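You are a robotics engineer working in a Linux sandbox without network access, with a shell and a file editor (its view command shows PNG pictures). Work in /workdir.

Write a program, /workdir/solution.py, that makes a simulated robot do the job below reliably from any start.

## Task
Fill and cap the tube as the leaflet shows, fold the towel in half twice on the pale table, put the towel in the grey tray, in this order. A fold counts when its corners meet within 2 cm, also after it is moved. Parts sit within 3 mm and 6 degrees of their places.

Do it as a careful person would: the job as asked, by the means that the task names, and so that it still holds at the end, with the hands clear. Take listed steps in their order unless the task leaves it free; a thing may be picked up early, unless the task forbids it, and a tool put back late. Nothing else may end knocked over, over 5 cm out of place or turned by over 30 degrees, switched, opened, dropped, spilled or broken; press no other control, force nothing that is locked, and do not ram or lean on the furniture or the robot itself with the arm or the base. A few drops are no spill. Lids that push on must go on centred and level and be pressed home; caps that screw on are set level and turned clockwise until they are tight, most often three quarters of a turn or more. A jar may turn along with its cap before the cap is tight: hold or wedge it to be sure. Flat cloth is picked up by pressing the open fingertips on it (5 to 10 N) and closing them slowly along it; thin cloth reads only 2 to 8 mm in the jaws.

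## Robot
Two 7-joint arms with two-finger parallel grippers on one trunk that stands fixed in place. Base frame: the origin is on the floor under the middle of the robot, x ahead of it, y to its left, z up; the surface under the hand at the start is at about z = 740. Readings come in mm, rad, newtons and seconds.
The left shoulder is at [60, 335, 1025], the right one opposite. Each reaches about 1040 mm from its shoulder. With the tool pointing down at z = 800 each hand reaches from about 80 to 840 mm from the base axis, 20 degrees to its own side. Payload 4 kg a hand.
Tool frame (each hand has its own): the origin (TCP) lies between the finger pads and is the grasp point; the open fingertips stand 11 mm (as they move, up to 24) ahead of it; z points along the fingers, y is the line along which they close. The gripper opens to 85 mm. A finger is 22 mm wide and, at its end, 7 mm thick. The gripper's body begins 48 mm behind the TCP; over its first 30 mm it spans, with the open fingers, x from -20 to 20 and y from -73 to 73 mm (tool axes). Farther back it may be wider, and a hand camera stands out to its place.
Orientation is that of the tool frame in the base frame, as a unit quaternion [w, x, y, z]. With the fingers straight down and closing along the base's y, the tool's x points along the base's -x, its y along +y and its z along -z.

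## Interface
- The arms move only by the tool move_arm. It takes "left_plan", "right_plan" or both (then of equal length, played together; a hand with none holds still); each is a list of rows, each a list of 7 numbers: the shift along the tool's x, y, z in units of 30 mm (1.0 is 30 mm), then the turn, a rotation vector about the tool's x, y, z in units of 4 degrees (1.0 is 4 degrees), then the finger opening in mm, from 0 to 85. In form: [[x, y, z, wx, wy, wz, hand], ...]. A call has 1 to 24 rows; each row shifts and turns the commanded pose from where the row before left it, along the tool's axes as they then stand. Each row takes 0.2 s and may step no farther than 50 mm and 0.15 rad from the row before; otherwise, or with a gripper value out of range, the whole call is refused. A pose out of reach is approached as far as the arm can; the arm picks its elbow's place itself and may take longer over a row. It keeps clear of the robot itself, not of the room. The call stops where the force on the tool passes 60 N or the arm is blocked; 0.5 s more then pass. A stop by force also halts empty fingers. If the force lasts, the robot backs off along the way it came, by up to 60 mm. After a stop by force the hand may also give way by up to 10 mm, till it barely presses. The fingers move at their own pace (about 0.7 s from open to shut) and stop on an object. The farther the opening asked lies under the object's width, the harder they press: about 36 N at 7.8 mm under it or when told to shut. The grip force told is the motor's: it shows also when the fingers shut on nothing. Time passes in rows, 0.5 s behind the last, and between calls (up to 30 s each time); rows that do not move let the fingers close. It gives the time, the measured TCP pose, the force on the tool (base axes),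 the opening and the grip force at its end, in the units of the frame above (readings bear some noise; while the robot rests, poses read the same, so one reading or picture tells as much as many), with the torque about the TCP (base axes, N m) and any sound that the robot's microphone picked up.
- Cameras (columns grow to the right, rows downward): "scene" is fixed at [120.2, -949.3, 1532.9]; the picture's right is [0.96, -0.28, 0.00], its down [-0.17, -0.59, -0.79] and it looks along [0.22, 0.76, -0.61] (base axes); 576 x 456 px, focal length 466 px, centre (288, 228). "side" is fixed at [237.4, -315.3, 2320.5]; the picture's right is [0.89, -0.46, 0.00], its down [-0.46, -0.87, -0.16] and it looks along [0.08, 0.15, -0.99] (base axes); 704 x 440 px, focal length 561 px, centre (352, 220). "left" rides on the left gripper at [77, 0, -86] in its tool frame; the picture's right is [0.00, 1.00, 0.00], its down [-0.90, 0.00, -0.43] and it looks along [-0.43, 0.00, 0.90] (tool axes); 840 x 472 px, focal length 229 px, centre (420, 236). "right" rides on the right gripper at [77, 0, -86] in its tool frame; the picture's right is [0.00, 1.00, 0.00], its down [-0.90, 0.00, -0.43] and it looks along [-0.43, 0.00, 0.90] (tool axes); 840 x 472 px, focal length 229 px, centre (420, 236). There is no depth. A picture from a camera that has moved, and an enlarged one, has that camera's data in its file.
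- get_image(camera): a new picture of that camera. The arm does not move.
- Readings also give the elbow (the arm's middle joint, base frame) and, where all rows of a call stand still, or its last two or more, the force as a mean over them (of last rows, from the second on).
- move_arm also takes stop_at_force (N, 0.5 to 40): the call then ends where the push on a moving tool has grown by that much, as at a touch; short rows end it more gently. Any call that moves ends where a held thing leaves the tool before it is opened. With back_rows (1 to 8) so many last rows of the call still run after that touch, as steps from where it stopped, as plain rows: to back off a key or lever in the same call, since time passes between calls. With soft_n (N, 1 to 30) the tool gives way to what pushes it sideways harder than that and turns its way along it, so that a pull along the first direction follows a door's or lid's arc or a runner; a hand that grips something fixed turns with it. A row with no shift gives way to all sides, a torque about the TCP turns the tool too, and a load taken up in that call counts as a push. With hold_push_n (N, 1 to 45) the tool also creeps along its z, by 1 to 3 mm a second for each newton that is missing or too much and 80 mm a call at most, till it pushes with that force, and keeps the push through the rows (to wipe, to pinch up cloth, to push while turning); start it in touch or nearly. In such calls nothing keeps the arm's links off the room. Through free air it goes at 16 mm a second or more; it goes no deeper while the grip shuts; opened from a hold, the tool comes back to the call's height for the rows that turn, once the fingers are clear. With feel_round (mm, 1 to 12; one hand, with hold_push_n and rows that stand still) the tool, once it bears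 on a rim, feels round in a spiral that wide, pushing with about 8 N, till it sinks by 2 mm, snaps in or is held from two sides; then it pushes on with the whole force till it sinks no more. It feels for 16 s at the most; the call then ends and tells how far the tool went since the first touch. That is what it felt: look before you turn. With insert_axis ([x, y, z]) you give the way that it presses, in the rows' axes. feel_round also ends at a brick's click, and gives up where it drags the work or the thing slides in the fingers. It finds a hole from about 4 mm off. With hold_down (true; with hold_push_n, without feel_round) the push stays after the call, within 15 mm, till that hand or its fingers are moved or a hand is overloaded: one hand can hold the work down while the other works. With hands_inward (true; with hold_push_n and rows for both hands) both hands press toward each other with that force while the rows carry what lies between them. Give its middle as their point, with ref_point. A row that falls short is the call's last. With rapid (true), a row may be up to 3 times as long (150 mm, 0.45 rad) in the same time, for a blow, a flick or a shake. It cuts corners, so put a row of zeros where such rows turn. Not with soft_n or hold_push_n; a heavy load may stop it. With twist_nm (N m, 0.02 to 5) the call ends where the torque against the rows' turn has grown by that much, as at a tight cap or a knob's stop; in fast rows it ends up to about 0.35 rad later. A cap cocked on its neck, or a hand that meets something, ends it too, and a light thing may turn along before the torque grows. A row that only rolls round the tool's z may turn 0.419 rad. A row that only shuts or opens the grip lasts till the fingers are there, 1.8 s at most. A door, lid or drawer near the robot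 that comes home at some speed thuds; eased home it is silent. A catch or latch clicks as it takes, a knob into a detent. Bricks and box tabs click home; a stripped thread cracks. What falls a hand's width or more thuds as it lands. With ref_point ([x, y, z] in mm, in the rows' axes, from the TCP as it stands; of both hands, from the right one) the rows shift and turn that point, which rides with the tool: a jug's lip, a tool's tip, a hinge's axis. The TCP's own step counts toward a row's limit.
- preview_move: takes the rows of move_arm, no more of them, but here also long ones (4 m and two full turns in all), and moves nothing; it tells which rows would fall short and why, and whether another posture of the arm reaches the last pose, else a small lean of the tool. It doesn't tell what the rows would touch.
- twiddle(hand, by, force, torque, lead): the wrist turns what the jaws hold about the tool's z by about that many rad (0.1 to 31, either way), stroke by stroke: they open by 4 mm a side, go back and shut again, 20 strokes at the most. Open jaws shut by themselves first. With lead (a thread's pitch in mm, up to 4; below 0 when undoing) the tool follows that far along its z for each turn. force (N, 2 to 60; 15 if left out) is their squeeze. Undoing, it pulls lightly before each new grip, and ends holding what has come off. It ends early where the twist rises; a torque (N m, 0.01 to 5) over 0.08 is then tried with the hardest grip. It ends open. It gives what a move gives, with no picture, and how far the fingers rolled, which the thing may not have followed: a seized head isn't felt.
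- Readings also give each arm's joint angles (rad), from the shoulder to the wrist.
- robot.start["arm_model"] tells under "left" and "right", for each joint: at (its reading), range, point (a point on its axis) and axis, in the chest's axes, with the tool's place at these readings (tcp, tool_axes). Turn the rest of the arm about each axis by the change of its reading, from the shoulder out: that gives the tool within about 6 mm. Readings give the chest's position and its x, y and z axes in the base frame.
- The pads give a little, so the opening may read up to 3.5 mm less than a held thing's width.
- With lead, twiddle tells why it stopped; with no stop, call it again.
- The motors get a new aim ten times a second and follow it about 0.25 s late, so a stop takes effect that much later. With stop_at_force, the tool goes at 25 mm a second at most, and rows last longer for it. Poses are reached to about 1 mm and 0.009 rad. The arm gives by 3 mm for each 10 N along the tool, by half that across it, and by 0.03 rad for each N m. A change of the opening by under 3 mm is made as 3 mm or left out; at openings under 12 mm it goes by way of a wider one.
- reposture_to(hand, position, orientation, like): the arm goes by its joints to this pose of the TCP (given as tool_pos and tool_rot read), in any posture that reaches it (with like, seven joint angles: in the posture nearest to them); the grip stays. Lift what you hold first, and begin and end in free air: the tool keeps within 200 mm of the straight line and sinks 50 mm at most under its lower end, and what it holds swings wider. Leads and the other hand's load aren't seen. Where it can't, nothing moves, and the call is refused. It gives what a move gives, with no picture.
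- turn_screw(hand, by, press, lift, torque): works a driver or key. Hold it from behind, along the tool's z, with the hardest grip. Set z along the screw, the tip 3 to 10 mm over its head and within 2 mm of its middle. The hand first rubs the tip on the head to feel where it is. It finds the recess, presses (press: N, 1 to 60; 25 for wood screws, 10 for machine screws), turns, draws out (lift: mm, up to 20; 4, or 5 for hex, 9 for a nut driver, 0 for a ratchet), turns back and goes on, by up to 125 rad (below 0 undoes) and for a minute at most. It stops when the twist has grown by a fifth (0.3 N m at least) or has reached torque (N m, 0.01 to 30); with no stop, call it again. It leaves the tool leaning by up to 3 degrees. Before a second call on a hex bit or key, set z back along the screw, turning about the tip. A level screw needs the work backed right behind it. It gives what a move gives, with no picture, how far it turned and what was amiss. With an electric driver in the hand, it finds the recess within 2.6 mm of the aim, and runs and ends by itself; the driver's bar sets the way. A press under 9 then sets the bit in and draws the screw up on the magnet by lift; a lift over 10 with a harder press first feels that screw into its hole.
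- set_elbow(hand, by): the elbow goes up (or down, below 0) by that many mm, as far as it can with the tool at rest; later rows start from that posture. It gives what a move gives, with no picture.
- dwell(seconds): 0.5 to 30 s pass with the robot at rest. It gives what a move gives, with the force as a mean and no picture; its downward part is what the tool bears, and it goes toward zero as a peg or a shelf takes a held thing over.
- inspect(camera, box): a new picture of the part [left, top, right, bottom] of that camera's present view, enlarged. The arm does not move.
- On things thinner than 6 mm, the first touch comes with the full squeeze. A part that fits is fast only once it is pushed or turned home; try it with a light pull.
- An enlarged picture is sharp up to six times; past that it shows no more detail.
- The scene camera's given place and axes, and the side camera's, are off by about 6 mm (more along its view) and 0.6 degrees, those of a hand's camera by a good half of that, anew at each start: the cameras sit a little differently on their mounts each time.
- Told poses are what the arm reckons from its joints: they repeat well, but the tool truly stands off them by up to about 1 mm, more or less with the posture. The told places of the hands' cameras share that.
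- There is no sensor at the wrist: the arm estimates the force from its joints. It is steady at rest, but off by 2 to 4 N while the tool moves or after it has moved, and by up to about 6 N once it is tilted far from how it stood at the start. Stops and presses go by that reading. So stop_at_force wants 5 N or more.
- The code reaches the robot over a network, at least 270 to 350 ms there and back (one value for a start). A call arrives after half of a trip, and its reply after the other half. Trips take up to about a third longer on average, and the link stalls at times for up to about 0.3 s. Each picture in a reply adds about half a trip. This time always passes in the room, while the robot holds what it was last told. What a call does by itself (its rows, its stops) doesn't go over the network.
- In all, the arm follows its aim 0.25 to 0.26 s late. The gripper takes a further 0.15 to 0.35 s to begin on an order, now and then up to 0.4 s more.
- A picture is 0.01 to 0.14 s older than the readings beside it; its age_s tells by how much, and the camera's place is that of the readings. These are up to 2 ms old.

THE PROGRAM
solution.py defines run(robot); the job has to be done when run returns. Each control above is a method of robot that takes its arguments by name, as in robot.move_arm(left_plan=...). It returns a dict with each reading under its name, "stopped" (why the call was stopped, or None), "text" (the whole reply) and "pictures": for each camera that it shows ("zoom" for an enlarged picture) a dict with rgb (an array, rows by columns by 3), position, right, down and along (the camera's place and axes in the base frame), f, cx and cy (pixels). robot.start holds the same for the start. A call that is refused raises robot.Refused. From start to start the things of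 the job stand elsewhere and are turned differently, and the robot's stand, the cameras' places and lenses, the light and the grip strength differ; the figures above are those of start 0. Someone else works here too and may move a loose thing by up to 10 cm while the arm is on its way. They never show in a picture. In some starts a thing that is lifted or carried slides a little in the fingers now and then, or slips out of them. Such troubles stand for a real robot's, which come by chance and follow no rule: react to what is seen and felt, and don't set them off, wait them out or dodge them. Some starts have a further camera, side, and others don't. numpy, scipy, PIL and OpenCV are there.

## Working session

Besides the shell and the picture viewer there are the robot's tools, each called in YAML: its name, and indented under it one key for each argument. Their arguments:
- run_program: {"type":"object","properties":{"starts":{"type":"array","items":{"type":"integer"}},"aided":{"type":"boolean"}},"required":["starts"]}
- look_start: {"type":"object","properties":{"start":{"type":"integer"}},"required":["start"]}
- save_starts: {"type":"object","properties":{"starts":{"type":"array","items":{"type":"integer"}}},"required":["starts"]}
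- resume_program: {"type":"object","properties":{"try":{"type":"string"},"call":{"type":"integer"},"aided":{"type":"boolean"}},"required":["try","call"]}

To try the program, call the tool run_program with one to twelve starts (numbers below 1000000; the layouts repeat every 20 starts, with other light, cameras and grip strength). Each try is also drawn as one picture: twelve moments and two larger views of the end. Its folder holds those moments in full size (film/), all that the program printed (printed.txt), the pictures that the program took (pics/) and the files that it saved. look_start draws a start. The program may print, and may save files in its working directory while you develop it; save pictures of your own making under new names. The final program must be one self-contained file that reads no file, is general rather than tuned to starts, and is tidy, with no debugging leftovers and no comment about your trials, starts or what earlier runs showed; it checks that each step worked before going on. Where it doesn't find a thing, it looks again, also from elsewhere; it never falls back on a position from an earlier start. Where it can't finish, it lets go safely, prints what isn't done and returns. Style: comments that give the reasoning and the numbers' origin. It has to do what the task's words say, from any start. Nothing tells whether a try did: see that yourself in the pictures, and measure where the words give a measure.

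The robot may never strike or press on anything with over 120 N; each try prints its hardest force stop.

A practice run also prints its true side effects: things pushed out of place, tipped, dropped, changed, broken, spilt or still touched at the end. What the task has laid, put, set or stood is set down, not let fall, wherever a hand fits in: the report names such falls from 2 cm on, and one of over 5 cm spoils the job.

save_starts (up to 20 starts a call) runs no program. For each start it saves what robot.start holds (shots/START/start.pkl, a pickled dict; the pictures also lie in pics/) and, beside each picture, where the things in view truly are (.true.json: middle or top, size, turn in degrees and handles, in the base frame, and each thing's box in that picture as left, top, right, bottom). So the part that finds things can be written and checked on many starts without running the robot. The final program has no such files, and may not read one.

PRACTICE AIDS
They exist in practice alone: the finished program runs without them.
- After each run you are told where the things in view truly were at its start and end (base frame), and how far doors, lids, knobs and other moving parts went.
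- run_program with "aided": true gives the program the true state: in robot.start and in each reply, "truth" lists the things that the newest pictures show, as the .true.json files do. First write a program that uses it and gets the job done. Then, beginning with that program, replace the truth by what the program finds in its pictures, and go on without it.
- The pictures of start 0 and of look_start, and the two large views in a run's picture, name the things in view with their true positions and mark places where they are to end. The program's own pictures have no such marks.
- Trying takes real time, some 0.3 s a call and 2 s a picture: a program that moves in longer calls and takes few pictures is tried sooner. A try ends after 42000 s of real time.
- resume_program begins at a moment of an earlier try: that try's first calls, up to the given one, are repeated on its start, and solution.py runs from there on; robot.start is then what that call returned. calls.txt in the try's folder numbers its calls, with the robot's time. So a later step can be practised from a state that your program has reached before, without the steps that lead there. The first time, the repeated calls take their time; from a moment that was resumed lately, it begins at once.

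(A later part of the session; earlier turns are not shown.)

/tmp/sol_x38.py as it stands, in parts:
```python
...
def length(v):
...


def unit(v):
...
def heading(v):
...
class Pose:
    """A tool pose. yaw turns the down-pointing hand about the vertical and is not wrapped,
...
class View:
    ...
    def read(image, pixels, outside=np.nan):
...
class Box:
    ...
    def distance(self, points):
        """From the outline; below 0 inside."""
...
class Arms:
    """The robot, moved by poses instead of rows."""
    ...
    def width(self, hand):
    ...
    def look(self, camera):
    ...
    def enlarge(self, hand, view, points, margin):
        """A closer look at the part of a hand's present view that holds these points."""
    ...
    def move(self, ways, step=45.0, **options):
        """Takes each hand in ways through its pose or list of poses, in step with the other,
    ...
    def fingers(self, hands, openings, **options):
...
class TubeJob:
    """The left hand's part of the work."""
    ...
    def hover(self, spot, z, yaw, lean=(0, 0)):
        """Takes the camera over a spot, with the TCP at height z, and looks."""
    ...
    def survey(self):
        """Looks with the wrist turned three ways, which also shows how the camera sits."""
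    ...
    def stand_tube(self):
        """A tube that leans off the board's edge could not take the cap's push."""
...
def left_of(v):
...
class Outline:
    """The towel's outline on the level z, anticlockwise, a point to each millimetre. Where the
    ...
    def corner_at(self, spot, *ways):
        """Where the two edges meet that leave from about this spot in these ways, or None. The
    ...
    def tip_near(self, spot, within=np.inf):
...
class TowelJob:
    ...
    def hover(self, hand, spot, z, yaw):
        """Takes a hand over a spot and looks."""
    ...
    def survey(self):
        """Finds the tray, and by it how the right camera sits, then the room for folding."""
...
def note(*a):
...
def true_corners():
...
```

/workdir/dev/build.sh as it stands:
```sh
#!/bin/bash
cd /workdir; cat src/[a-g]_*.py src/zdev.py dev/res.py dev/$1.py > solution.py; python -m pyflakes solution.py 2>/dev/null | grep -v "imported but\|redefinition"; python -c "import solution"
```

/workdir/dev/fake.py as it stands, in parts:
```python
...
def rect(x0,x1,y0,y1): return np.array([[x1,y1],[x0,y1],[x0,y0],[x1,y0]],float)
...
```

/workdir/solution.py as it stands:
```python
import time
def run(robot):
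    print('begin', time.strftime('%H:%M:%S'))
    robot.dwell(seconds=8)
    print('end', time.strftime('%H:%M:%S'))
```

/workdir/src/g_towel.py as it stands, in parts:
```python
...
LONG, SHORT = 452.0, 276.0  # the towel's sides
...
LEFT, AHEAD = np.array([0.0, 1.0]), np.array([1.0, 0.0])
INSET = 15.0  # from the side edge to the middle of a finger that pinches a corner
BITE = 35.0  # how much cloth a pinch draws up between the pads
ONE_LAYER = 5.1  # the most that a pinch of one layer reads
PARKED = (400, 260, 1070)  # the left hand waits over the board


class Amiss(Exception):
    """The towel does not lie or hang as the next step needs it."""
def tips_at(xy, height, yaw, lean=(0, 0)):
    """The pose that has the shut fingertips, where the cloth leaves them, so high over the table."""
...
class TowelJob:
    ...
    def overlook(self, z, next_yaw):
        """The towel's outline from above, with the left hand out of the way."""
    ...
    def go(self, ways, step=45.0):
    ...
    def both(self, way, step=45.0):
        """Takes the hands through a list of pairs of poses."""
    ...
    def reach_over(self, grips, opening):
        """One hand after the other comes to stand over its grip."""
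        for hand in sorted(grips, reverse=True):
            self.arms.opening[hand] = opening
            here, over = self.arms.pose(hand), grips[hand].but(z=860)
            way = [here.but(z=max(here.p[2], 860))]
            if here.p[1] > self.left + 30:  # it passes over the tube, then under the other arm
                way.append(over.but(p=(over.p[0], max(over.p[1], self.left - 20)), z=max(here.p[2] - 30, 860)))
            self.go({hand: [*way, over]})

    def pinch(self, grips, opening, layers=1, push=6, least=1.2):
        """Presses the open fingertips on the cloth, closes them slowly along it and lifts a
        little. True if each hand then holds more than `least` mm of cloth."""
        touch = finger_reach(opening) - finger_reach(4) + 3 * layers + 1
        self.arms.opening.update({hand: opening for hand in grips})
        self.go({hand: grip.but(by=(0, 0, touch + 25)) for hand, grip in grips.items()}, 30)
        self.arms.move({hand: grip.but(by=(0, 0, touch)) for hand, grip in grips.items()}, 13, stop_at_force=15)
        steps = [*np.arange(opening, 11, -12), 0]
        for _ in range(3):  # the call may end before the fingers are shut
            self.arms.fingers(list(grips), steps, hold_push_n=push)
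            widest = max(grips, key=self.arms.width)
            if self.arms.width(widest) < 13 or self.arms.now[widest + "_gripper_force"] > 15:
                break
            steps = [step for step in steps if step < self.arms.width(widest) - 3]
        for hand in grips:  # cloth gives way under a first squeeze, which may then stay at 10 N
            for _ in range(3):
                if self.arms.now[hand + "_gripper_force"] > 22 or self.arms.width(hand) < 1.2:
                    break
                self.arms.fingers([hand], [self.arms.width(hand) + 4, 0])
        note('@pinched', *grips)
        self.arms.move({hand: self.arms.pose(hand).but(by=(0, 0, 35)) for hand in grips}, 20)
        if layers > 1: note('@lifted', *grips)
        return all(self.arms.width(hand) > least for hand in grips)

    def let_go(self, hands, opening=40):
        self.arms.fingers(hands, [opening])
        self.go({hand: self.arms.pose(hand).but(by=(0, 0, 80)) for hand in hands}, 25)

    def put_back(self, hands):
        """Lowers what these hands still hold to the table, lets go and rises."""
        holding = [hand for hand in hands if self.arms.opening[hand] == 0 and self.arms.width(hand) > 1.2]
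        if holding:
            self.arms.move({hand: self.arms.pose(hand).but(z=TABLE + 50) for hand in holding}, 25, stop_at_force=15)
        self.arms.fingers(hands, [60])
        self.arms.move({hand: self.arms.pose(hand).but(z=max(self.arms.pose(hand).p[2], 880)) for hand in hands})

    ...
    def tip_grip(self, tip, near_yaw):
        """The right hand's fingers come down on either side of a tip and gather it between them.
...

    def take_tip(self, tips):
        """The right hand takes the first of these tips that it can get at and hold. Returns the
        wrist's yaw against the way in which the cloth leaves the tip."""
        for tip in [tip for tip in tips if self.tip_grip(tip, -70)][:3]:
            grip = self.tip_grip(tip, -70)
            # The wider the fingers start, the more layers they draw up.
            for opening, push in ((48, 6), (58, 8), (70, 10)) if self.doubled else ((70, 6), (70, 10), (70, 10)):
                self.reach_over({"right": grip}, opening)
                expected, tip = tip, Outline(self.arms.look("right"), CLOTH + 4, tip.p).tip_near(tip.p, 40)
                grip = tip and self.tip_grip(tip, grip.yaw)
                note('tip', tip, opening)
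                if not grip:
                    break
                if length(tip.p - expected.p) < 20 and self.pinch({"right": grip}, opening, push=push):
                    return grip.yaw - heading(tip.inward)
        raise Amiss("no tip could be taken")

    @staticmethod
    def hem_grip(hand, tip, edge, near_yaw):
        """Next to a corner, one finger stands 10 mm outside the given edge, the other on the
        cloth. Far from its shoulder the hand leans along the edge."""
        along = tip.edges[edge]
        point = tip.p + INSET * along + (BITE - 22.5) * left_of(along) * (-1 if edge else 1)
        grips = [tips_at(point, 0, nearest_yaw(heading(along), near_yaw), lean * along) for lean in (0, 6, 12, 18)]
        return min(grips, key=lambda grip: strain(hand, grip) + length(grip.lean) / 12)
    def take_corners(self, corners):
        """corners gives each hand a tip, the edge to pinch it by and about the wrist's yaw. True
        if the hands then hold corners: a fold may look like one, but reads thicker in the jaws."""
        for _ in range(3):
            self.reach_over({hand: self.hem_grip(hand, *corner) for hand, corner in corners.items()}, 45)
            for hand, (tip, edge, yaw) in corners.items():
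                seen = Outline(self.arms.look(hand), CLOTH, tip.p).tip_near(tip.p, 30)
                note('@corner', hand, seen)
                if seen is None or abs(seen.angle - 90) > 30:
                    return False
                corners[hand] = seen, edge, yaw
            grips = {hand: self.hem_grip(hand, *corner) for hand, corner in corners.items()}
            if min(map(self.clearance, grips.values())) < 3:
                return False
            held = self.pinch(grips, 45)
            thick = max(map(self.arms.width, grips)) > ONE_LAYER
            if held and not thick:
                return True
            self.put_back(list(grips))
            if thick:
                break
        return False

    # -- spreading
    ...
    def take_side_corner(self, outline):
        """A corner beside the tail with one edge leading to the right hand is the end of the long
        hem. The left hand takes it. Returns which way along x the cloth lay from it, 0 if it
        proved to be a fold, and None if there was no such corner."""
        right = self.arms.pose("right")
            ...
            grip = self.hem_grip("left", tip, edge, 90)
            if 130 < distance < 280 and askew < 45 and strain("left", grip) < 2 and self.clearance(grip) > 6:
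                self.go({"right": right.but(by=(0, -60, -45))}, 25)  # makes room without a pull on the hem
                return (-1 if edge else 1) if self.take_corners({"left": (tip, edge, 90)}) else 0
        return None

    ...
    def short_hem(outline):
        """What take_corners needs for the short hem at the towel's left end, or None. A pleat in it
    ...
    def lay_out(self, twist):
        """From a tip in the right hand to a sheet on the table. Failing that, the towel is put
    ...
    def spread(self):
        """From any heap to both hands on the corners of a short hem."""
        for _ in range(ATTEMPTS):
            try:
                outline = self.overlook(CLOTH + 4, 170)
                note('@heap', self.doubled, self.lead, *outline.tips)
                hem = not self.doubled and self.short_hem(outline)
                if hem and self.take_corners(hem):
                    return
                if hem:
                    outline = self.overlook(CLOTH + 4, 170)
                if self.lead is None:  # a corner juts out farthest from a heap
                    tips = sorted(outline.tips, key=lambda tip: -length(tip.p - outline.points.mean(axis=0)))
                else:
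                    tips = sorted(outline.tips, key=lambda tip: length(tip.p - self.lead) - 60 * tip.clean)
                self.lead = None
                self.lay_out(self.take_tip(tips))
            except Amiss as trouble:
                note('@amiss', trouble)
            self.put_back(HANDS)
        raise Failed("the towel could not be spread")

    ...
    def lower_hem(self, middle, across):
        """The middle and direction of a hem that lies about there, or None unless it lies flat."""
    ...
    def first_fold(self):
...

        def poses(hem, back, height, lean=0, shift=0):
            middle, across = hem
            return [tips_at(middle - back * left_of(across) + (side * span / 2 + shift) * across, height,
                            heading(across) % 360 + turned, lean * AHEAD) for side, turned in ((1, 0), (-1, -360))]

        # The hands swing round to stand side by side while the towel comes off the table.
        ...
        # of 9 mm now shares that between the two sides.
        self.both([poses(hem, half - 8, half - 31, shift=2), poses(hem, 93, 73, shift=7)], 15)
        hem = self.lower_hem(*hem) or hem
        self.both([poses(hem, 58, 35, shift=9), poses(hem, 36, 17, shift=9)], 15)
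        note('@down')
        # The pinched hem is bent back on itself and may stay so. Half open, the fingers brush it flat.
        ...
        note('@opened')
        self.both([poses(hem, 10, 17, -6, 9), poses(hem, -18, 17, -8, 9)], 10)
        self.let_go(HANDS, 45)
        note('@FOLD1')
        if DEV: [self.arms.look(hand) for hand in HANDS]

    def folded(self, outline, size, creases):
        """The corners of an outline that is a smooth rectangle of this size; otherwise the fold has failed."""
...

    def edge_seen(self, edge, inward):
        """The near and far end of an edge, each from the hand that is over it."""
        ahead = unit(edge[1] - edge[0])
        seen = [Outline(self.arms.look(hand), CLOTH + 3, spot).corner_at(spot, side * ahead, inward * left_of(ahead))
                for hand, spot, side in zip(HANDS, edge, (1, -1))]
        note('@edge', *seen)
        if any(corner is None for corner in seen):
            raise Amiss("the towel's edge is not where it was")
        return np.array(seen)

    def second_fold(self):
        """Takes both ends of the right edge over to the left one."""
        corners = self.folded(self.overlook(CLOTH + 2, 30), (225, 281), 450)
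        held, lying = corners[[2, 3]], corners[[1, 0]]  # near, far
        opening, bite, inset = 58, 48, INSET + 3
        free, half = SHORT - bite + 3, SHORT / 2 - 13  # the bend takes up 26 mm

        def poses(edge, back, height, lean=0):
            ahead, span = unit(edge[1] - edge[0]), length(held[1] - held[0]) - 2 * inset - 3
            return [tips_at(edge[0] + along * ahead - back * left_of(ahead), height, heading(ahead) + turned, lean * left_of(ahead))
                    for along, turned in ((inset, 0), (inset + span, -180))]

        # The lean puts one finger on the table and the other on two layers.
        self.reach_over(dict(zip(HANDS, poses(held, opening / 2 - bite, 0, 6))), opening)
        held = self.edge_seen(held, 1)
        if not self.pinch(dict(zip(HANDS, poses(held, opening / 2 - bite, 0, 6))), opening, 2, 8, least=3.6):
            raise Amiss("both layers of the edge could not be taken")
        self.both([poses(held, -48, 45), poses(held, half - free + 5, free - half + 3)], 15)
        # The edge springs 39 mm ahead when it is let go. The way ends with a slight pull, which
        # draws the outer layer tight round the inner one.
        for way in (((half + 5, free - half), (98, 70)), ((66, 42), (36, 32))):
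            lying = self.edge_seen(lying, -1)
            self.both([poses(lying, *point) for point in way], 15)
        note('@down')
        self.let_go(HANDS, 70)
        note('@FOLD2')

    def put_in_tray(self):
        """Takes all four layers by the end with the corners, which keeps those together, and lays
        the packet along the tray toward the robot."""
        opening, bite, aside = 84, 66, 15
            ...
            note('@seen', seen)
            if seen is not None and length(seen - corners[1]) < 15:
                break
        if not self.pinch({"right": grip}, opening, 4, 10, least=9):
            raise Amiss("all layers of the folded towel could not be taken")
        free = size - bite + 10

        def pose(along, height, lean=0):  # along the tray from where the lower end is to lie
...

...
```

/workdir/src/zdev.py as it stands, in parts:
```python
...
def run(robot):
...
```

```bash
cd /workdir && cp src/g_towel.py dev/g_towel_v038.py && python - <<'E'
import re
p='src/g_towel.py'; s=open(p).read()
def rep(a,b):
    global s
    assert s.count(a)==1,(s.count(a),a); s=s.replace(a,b)

rep('''        """One hand after the other comes to stand over its grip."""
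        for hand in sorted(grips, reverse=True):
            self.arms.opening[hand] = opening
            here, over = self.arms.pose(hand), grips[hand].but(z=860)
            way = [here.but(z=max(here.p[2], 860))]
            if here.p[1] > self.left + 30:  # it passes over the tube, then under the other arm
                way.append(over.but(p=(over.p[0], max(over.p[1], self.left - 20)), z=max(here.p[2] - 30, 860)))
            self.go({hand: [*way, over]})
''','''        """The hands come to stand over their grips. The left one passes over the tube and comes
        down before the right arm reaches across."""
        overs = {hand: grip.but(z=860) for hand, grip in grips.items()}
        turns = sorted(overs.items())
        if self.arms.pose("left").p[1] > self.left + 30 and len(overs) == 2:
            turns.insert(0, ("right", overs["right"].but(p=np.minimum(overs["right"].p[:2], (self.far, self.left - 200)))))
        for hand, over in turns:
            self.arms.opening[hand] = opening
            here = self.arms.pose(hand)
            way = [here.but(z=max(here.p[2], 860))]
            if here.p[1] > self.left + 30:
                way.append(over.but(p=(over.p[0], max(over.p[1], self.left - 20)), z=max(here.p[2] - 30, 860)))
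            self.go({hand: [*way, over]})
''')

rep('''            grip = self.tip_grip(tip, -70)
            # The wider the fingers start, the more layers they draw up.
            for opening, push in ((48, 6), (58, 8), (70, 10)) if self.doubled else ((70, 6), (70, 10), (70, 10)):
                self.reach_over({"right": grip}, opening)
                expected, tip = tip, Outline(self.arms.look("right"), CLOTH + 4, tip.p).tip_near(tip.p, 40)
                grip = tip and self.tip_grip(tip, grip.yaw)
                note('tip', tip, opening)
                if not grip:
                    break
                if length(tip.p - expected.p) < 20 and self.pinch({"right": grip}, opening, push=push):
                    return grip.yaw - heading(tip.inward)
''','''            grip = self.tip_grip(tip, -70)
            opening, push = (34 if self.doubled else 70), 6
            for left_over in (3, 2, 1, 0):
                self.reach_over({"right": grip}, opening)
                expected, tip = tip, Outline(self.arms.look("right"), CLOTH + 4, tip.p).tip_near(tip.p, 40)
                grip = tip and self.tip_grip(tip, grip.yaw)
                note('tip', tip, opening)
                if not grip:
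                    break
                if length(tip.p - expected.p) > 20:
                    continue
                # The wider the fingers start and the harder they push, the more layers they draw up.
                if not self.pinch({"right": grip}, opening, push=push):
                    opening, push = min(opening + 11, 70), min(push + 2, 10)
                elif self.doubled and left_over and self.arms.width("right") > ONE_LAYER + 0.5:
                    self.put_back(["right"], opening)
                    opening, push = max(opening - 6, 22), max(push - 1, 4)
                else:
                    return grip.yaw - heading(tip.inward)
''')
rep('''    def put_back(self, hands):''','''    def put_back(self, hands, opening=60):''')
rep('''        self.arms.fingers(hands, [60])
''','''        self.arms.fingers(hands, [opening])
''')

rep('''        for _ in range(3):
            self.reach_over({hand: self.hem_grip(hand, *corner) for hand, corner in corners.items()}, 45)
''','''        for least in (THIN, THIN, THIN, 1.2) if len(corners) == 2 else (1.2, 1.2):
            self.reach_over({hand: self.hem_grip(hand, *corner) for hand, corner in corners.items()}, 45)
''')
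rep('''                seen = Outline(self.arms.look(hand), CLOTH, tip.p).tip_near(tip.p, 30)
''','''                seen = Outline(self.arms.look(hand), CLOTH, tip.p).tip_near(tip.p, 40)
''')
rep('''            held = self.pinch(grips, 45)
            thick = max(map(self.arms.width, grips)) > ONE_LAYER
            if held and not thick:
                return True
            self.put_back(list(grips))
            if thick:
                break
        return False
''','''            self.pinch(grips, 45)
            if max(map(self.arms.width, grips)) > ONE_LAYER:
                break
            corners = {hand: corner for hand, corner in corners.items() if self.arms.width(hand) < least}
            if not corners:
                return True
            self.put_back(list(corners), 45)
        return False
''')
rep('''ONE_LAYER = 5.1  # the most that a pinch of one layer reads
''','''ONE_LAYER = 5.1  # the most that a pinch of one layer reads
THIN = 3.05  # under that, the hem is not bent double between the pads, and may slip out
''')
rep('''                return (-1 if edge else 1) if self.take_corners({"left": (tip, edge, 90)}) else 0
''','''                if self.take_corners({"left": (tip, edge, 90)}):
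                    return -1 if edge else 1
                self.put_back(["left"])
                return 0
''')
rep("if 130 < distance < 280 and askew < 45 and","if 130 < distance < 266 and askew < 28 and")
rep('''        for _ in range(ATTEMPTS):
            try:
                outline = self.overlook(CLOTH + 4, 170)
                note('@heap', self.doubled, self.lead, *outline.tips)
                hem = not self.doubled and self.short_hem(outline)
                if hem and self.take_corners(hem):
                    return
                if hem:
                    outline = self.overlook(CLOTH + 4, 170)
                if self.lead is None:  # a corner juts out farthest from a heap
                    tips = sorted(outline.tips, key=lambda tip: -length(tip.p - outline.points.mean(axis=0)))
                else:
                    tips = sorted(outline.tips, key=lambda tip: length(tip.p - self.lead) - 60 * tip.clean)
                self.lead = None
                self.lay_out(self.take_tip(tips))
            except Amiss as trouble:
''','''        hem = None
        for _ in range(ATTEMPTS):
            try:
                outline = self.overlook(CLOTH + 4, 170)
                note('@heap', self.doubled, self.lead, *outline.tips)
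                hem = not hem and not self.doubled and self.short_hem(outline)  # one that failed is not tried again
                if not hem:
                    self.lay_out(self.take_tip(outline))
                elif self.take_corners(hem):
                    return
            except Amiss as trouble:
''')
rep('''    def take_tip(self, tips):
        """The right hand takes the first of these tips that it can get at and hold. Returns the
        wrist's yaw against the way in which the cloth leaves the tip."""
''','''    def take_tip(self, outline):
        """The right hand takes the tip that is most likely to be a corner. Returns the wrist's
        yaw against the way in which the cloth leaves the tip."""
        if self.lead is None:  # a corner juts out farthest from a heap
            tips = sorted(outline.tips, key=lambda tip: -length(tip.p - outline.points.mean(axis=0)))
        else:
            tips = sorted(outline.tips, key=lambda tip: length(tip.p - self.lead) - 60 * tip.clean)
        self.lead = None
''')

# fold 1
rep('''        def poses(hem, back, height, lean=0, shift=0):
            middle, across = hem
            return [tips_at(middle - back * left_of(across) + (side * span / 2 + shift) * across, height,
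                            heading(across) % 360 + turned, lean * AHEAD) for side, turned in ((1, 0), (-1, -360))]
''','''        def poses(hem, back, height, lean=0, shifts=(0, 0)):
            middle, across = hem
            return [tips_at(middle - back * left_of(across) + (side * span / 2 + shift) * across, height, heading(across) % 360 + turned,
                            lean * AHEAD) for side, turned, shift in zip((1, -1), (0, -360), shifts)]
''')
rep('''        self.both([poses(hem, half - 8, half - 31, shift=2), poses(hem, 93, 73, shift=7)], 15)
        hem = self.lower_hem(*hem) or hem
        self.both([poses(hem, 58, 35, shift=9), poses(hem, 36, 17, shift=9)], 15)
''','''        shifts = np.array([9.0 - NARROW, 9.0])
        self.both([poses(hem, half - 8, half - 31, 0, shifts / 4), poses(hem, 93, 73, 0, 0.8 * shifts)], 15)
        hem = self.lower_hem(*hem) or hem
        self.both([poses(hem, 57, 35, 0, shifts), poses(hem, 35, 17, 0, shifts)], 15)
''')
rep('''poses(hem, 10, 17, -6, 9), poses(hem, -18, 17, -8, 9)]''','''poses(hem, 10, 17, -6, shifts), poses(hem, -18, 17, -8, shifts)]''')
rep('''        if DEV: [self.arms.look(hand) for hand in HANDS]
''','''        if DEV: [self.arms.enlarge(hand, self.arms.look(hand), [at(hem[0] + side * 135 * hem[1], 748)], 45) for hand, side in zip(HANDS, (1, -1))]
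''')

# fold 2
a=s.index("    def edge_seen("); b=s.index("    def put_in_tray(")
s=s[:a]+'''    def edge_seen(self, edge, inward):
        """The near and far end of an edge, each from the hand that is over it, or None."""
        ahead = unit(edge[1] - edge[0])
        inward = inward * left_of(ahead)
        outlines = [Outline(self.arms.look(hand), CLOTH + 3, spot) for hand, spot in zip(HANDS, edge)]
        seen = [outline.corner_at(spot, side * ahead, inward) for outline, spot, side in zip(outlines, edge, (1, -1))]
        note('@edge', *seen)
        if any(corner is None for corner in seen):
            return None
        # At the near end two corners make a step in the outline, and the edge is taken between them.
        step = outlines[0].points[np.linalg.norm(outlines[0].points - seen[0], axis=1) < 35]
        corners = [step[np.argmin(step @ way)] for way in (ahead + inward / 3, inward + ahead / 3)]
        seen[0] = seen[0] + ((np.mean(corners, axis=0) - seen[0]) @ inward) * inward
        note('step', seen[0])
        return np.array(seen)

    def second_fold(self):
        """Takes both ends of the right edge over to the left one."""
        opening, bite, inset = 58, 48, INSET + 3
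        free, half = SHORT - bite + 3, SHORT / 2 - 11  # the bend takes up 22 mm

        def poses(edge, back, height, lean=0):
            ahead, span = unit(edge[1] - edge[0]), length(held[1] - held[0]) - 2 * inset - 3
            return [tips_at(edge[0] + along * ahead - back * left_of(ahead), height, heading(ahead) + turned, lean * left_of(ahead))
                    for along, turned in ((inset, 0), (inset + span, -180))]

        for _ in range(3):
            corners = self.folded(self.overlook(CLOTH + 2, 30), (225, 281), 450)
            held, lying = corners[[2, 3]], corners[[1, 0]]  # near, far
            # The lean puts one finger on the table and the other on two layers.
            self.reach_over(dict(zip(HANDS, poses(held, opening / 2 - bite, 0, 6))), opening)
            held = self.edge_seen(held, 1)
            if held is not None and self.pinch(dict(zip(HANDS, poses(held, opening / 2 - bite, 0, 6))), opening, 2, 8, least=3.6):
                break
            self.put_back(HANDS)
        else:
            raise Amiss("both layers of the edge could not be taken")
        self.both([poses(held, -48, 45), poses(held, half - free + 5, free - half + 3)], 15)
        # When they are let go, the outer layer springs 37 mm ahead and the inner one 46. The way
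        # ends with a slight pull, which draws the outer layer tight round the inner one.
        for way in (((half + 5, free - half), (98, 70)), ((70, 42), (40, 32))):
            seen = self.edge_seen(lying, -1)
            lying = lying if seen is None else seen
            self.both([poses(lying, *point) for point in way], 15)
        note('@down')
        self.let_go(HANDS, 70)
        note('@FOLD2')

'''+s[b:]
rep('''            if seen is not None and length(seen - corners[1]) < 15:
                break
        if not self.pinch({"right": grip}, opening, 4, 10, least=9):
            raise''','''            if seen is not None and length(seen - corners[1]) < 15 and self.pinch({"right": grip}, opening, 4, 10, least=9):
                break
            self.put_back(["right"], 75)
        else:
            raise''')
open(p,'w').write(s)
E
cat /tmp/t.py; cat dev/fake.py | head -60
```

```text
exec(open('/workdir/dev/fake.py').read())
f,j=setup(); f.poly=rect(290,566,-380,15); S.ATTEMPTS=2
j.spread()
f.poly=rect(324,550,-248,28); j.first_fold(); j.second_fold(); f.poly=rect(324,550,-108,28); f.held=13
try: j.put_in_tray()
except S.Amiss as e: print('AM',e)
f.held=4.4
f.poly=rect(310,532,-550,-412); j.lead=np.array([310,-412.]); print('---- doubled',j.doubled)
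try: j.spread()
except S.Failed as e: print(e)
print('---- tail'); j.doubled=False; j.lead=None; f.poly=np.array([[400,-100],[330,-170],[380,-400],[460,-400],[470,-170.]]); S.ATTEMPTS=1
try: j.spread()
except S.Failed as e: print(e)
print(f.t)
"""a kinematic stand-in for the robot with a painted towel: catches Python errors and strained poses"""
import sys,os,numpy as np,cv2
sys.path.insert(0,'/workdir'); import solution as S
from scipy.spatial.transform import Rotation as R
class Fake:
    class Refused(Exception): pass
    def __init__(s):
        s.P={'left':np.array([400,260,1070.]),'right':np.array([420,-300,1100.])}
        s.R={'left':S.Pose([0,0,0],90).axes,'right':S.Pose([0,0,0],-90).axes}; s.w={'left':85,'right':85}; s.t=0; s.poly=None; s.held=4.4
        s.tray=np.array([420,-480]); s.start=s.reply()
    def reply(s,**k):
        r=dict(time_s=s.t,stopped=None,text='',pictures={},truth=[dict(name='towel',own_corners=[[*p,743] for p in (s.poly if s.poly is not None else np.zeros((4,2)))[:4]])])
        for h in s.P:
            x,y,z,w=R.from_matrix(s.R[h]).as_quat()
            r.update({h+'_tool_pos':list(s.P[h]),h+'_tool_rot':[w,x,y,z],h+'_grip_width':max(s.w[h],s.held),h+'_gripper_force':30,h+'_force':[0,0,0],h+'_joint angles':[0.1]*7,h+'_elbow':S.SHOULDER[h]+[0,0,400]})
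        r.update(k); return r
    def move_arm(s,**k):
        for h in s.P:
            rows=k.get(h+'_plan',[]); assert len(rows)<=24; worst=0
            for r in rows:
                assert np.linalg.norm(r[:3])*30<=50 and np.linalg.norm(r[3:6])*4<=8.6*(3 if k.get('rapid') else 1) and 0<=r[6]<=85 or k.get('rapid'),r
                s.P[h]=s.P[h]+s.R[h]@np.array(r[:3])*30; s.R[h]=s.R[h]@R.from_rotvec(np.radians(4*np.array(r[3:6]))).as_matrix(); s.w[h]=r[6]
                worst=max(worst,S.strain(h,S.Pose.of(s.P[h],s.R[h],0)))
            if worst>2.5: print('STRAIN',h,round(worst,1),s.P[h].round())
        s.t+=1+0.2*len(k.get('left_plan') or k['right_plan']); return s.reply()
    def dwell(s,seconds): s.t+=seconds; return s.reply()
    def pic(s,h):
        Rm=s.R[h]; p=dict(position=s.P[h]+Rm@[77,0,-86],right=Rm@[0,1,0],down=Rm@S.unit([-.9,0,-.43]),along=Rm@S.unit([-.43,0,.9]),f=229,cx=420,cy=236,rgb=np.zeros((472,840,3),np.uint8))
        v=S.View(p); q=v.on_level(np.stack(np.meshgrid(np.arange(840)+.5,np.arange(472)+.5),-1),746)[...,:2]
        im=np.zeros((472,840,3),np.uint8)+np.uint8([220,195,150]); im[(abs(q-s.tray)<[160,105]).all(-1)]=(90,90,95)
        m=np.zeros((2000,2000),np.uint8); cv2.fillPoly(m,[np.int32(np.array(s.poly)+1000)],1); i=np.clip(np.int32(q+1000),0,1999)
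        im[m[i[...,1],i[...,0]]>0]=(70,170,155); p['rgb']=im; return p
    def get_image(s,camera): return dict(pictures={camera:s.pic(camera)},text='')
    def inspect(s,camera,box): return dict(pictures={'zoom':s.pic(camera)},text='')
def rect(x0,x1,y0,y1): return np.array([[x1,y1],[x0,y1],[x0,y0],[x1,y0]],float)
def setup(left=40):
    os.makedirs('/tmp/fk',exist_ok=True); os.chdir('/tmp/fk')
    f=Fake(); r=f
    if hasattr(S,'Rec'): r=S.REC=S.Rec(f); S.REC.f=sys.stdout; S.LIMIT[0]=1e9
    a=S.Arms(r); a.yaw={'left':90,'right':-90}
    class T: foot=np.array([520,left+130,748.])
    j=S.TowelJob(a,S.Box(rect(260,570,left+15,left+205)),T); j.tray=S.Box(rect(260,580,-585,-375)); j.far=555; j.limit=585; j.leaflet=np.array([680.,-110]),np.array([1.,0])
    return f,j
```

```bash
cd /workdir && cat > dev/x41.py <<'E'
NARROW=0
def closeups(j,c):
    v=j.hover("right",c+[35,-45],860,-45); j.arms.enlarge("right",v,[at(c,755)],45)
def tamp(j):
    a=j.arms
    view=j.hover("right",j.tray.centre,1000,-90); c=j.folded(Outline(view,CLOTH+4+2*LAYER),PACKET,9999)
    ahead=unit(c[0]-c[1]); inw=-left_of(ahead); yaw=heading(ahead)-180
    def pose(d,h=6): return tips_at(c[1]+14*ahead+d*inw,h,yaw)
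    if j.tray.distance(pose(-22).p)>-12: note('no room'); return
    a.opening["right"]=0
    j.go({"right":[pose(-16,100),pose(-16,45)]}); a.move({"right":pose(-16)},10,stop_at_force=8); note('@beside',a.pose('right').p)
    a.move({"right":pose(6)},6); note('@pushed',a.pose('right').p)
    a.move({"right":[pose(-14),pose(-14,100)]},12); note('@MOVED tamp')
def job(robot):
    global ROUNDS,ATTEMPTS,NARROW
    LIMIT[0]=590
    ROUNDS=3; ATTEMPTS=10
    arms=Arms(robot)
    arms.go("right", Pose([400, -400, 1080], -10))
    tj=TubeJob(arms); tj.survey(); tj.stand_tube()
    j=TowelJob(arms,tj.board,tj.tube)
    NARROW=(0,6,10,14)[int(abs(true_corners()).sum())%4]; n=[0]
    note('NARROW',NARROW)
    f=j.put_in_tray
    def g():
        f(); n[0]+=1
        if n[0]==1:
            tamp(j); raise Amiss('forced')
    j.put_in_tray=g
    j.run()
E
dev/build.sh x41 && cat >> /tmp/t.py <<'E'
f.poly=rect(310,532,-550,-412); S.tamp(j)
E
python /tmp/t.py 2>&1 | cut -c1-170 | tail -70
```

```text
#2 t2 @heap False None <291,-380 a89 r300/425 C> <566,-380 a89 r430/299 C> <566,15 a90 r294/425 C> <291,15 a90 r428/293 C> | 566,15,0 290,15,0 290,-380,0 566,-380,0
#6 t13 @corner left <289,15 a90 r432/182 C> | 566,15,0 290,15,0 290,-380,0 566,-380,0
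#7 t13 @corner right <566,16 a89 r301/427 C> | 566,15,0 290,15,0 290,-380,0 566,-380,0
#10 t17 @pinched left right | 566,15,0 290,15,0 290,-380,0 566,-380,0 | l 304,3,-1 w4.4/30 r 551,3,-1 w4.4/30
#14 t27 @hanging | 550,28,0 324,28,0 324,-248,0 550,-248,0 | l 297,13,435 w4.4/30 r 297,-233,435 w4.4/30
#17 t32 @landed <322,30 a90 r222/243 C> <322,-246 a90 r245/294 C> | 550,28,0 324,28,0 324,-248,0 550,-248,0
#20 t36 @landed <323,30 a90 r164/245 C> <323,-246 a90 r246/299 C> | 550,28,0 324,28,0 324,-248,0 550,-248,0
#21 t38 @down | 550,28,0 324,28,0 324,-248,0 550,-248,0 | l 358,24,14 w4.4/30 r 358,-222,14 w4.4/30
#22 t39 @opened | 550,28,0 324,28,0 324,-248,0 550,-248,0 | 
#25 t44 @FOLD1 | 550,28,0 324,28,0 324,-248,0 550,-248,0
#33 t56 corners [550.4  28. ] [323.9  28. ] [ 324.7 -248.1] [ 550.8 -247.9] sides [226.6 276.1 226.1 275.9] box [276. 227.] fill 99.6 creases 0 0
#38 t64 @edge [ 324.8 -247.1] [ 550.  -247.2] | 550,28,0 324,28,0 324,-248,0 550,-248,0
#38 t64 step [ 324.8 -247. ]
#41 t70 @pinched left right | 550,28,0 324,28,0 324,-248,0 550,-248,0 | l 343,-231,-1 w4.4/30 r 529,-231,-1 w4.4/30
#42 t71 @lifted left right | 550,28,0 324,28,0 324,-248,0 550,-248,0 | l 343,-231,34 w4.4/30 r 529,-231,34 w4.4/30
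#45 t74 @edge [325.  28.] [550.  28.] | 550,28,0 324,28,0 324,-248,0 550,-248,0
#45 t74 step [325.   27.1]
#48 t76 @edge [323.9  28.8] [550.8  28.2] | 550,28,0 324,28,0 324,-248,0 550,-248,0
#48 t76 step [323.9  27.4]
#49 t78 @down | 550,28,0 324,28,0 324,-248,0 550,-248,0 | l 342,-12,29 w4.4/30 r 528,-12,29 w4.4/30
#51 t81 @FOLD2 | 550,28,0 324,28,0 324,-248,0 550,-248,0 MAX 357
#55 t94 corners [547.  26.] [327.7  26. ] [ 328.5 -106. ] [ 547. -106.] sides [219.3 132.  218.6 132. ] box [219.5 132. ] fill 99.7 creases 0 0
#57 t96 @seen [325.  29.] | 550,28,0 324,28,0 324,-108,0 550,-108,0
#60 t102 @pinched right | 550,28,0 324,28,0 324,-108,0 550,-108,0 | r 347,-25,-4 w13.0/30
#61 t103 @lifted right | 550,28,0 324,28,0 324,-108,0 550,-108,0 | r 347,-25,31 w13.0/30
#63 t111 @hanging | 550,28,0 324,28,0 324,-108,0 550,-108,0 | l 400,260,303 w70.0/30 r 415,-465,254 w13.0/30
#64 t111 tray [ 419.5 -473.5] [148.5  96.5] -0.0
#66 t115 @over | 550,28,0 324,28,0 324,-108,0 550,-108,0
#67 t120 @down | 550,28,0 324,28,0 324,-108,0 550,-108,0 | l 400,260,303 w70.0/30 r 359,-458,17 w13.0/30
#70 t125 @TRAY | 550,28,0 324,28,0 324,-108,0 550,-108,0 MAX 264
AM the folded towel has no straight edges
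---- doubled True
#79 t138 @heap True [ 310. -412.] <310,-551 a90 r238/150 C> <533,-551 a90 r150/237 C> <533,-411 a90 r238/149 C> <310,-411 a90 r151/237 C> | 532,-412,0 310,-412,0 310,-550
#81 t141 tip <310,-411 a90 r149/237 C> 34
#84 t145 @pinched right | 532,-412,0 310,-412,0 310,-550,0 532,-550,0 | r 355,-436,0 w4.4/30
#90 t160 tailend [ 406.2 -413. ] -23.0
#100 t179 @heap True [ 405. -360.] <310,-551 a90 r238/150 C> <533,-551 a90 r150/237 C> <533,-411 a90 r238/149 C> <310,-411 a90 r151/237 C> | 532,-412,0 310,-412,0 310,-55
#102 t181 tip <310,-411 a90 r149/237 C> 34
#105 t186 @pinched right | 532,-412,0 310,-412,0 310,-550,0 532,-550,0 | r 355,-436,0 w4.4/30
#111 t201 tailend [ 406.2 -413. ] -23.0
the towel could not be spread
---- tail
#119 t217 @heap False None <379,-399 a99 r87/268 C> <463,-399 a87 r283/85 C> <401,-100 a89 r109/111 C> <332,-170 a122 r253/107> | 400,-100,0 330,-170,0 380,-400,0 460,-40
#121 t219 tip <400,-100 a90 r110/109 C> 70
#124 t224 @pinched right | 400,-100,0 330,-170,0 380,-400,0 460,-400,0 | r 400,-125,-7 w4.4/30
#130 t238 tailend [ 400.7 -101.3] 288.7
#130 t238 @tail -70.0 <400,-100 a89 r111/111 C> d290 a45 e0 <400,-100 a89 r111/111 C> d290 a44 e1 | 400,-100,0 330,-170,0 380,-400,0 460,-400,0
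#136 t253 tailend [ 400.7 -101.3] 288.7
#136 t253 @tail -28.0 <400,-100 a89 r111/111 C> d290 a45 e0 <400,-100 a89 r111/111 C> d290 a44 e1 | 400,-100,0 330,-170,0 380,-400,0 460,-400,0
#142 t269 tailend [ 400.7 -101.3] 288.7
#142 t269 @tail -110.0 <400,-100 a89 r111/111 C> d290 a45 e0 <400,-100 a89 r111/111 C> d290 a44 e1 | 400,-100,0 330,-170,0 380,-400,0 460,-400,0
the towel could not be spread
278.30000000000007
#149 t281 corners [ 529.1 -410.9] [ 313.8 -411.1] [ 313.4 -546.1] [ 529.3 -545.9] sides [215.3 135.  215.8 135. ] box [216.7 135. ] fill 99.5 creases 0 0
#151 t286 @beside [ 327.8 -395.1  770.2] | 532,-412,0 310,-412,0 310,-550,0 532,-550,0
#152 t288 @pushed [ 327.8 -417.1  770.2] | 532,-412,0 310,-412,0 310,-550,0 532,-550,0
#153 t291 @MOVED tamp | 532,-412,0 310,-412,0 310,-550,0 532,-550,0
```

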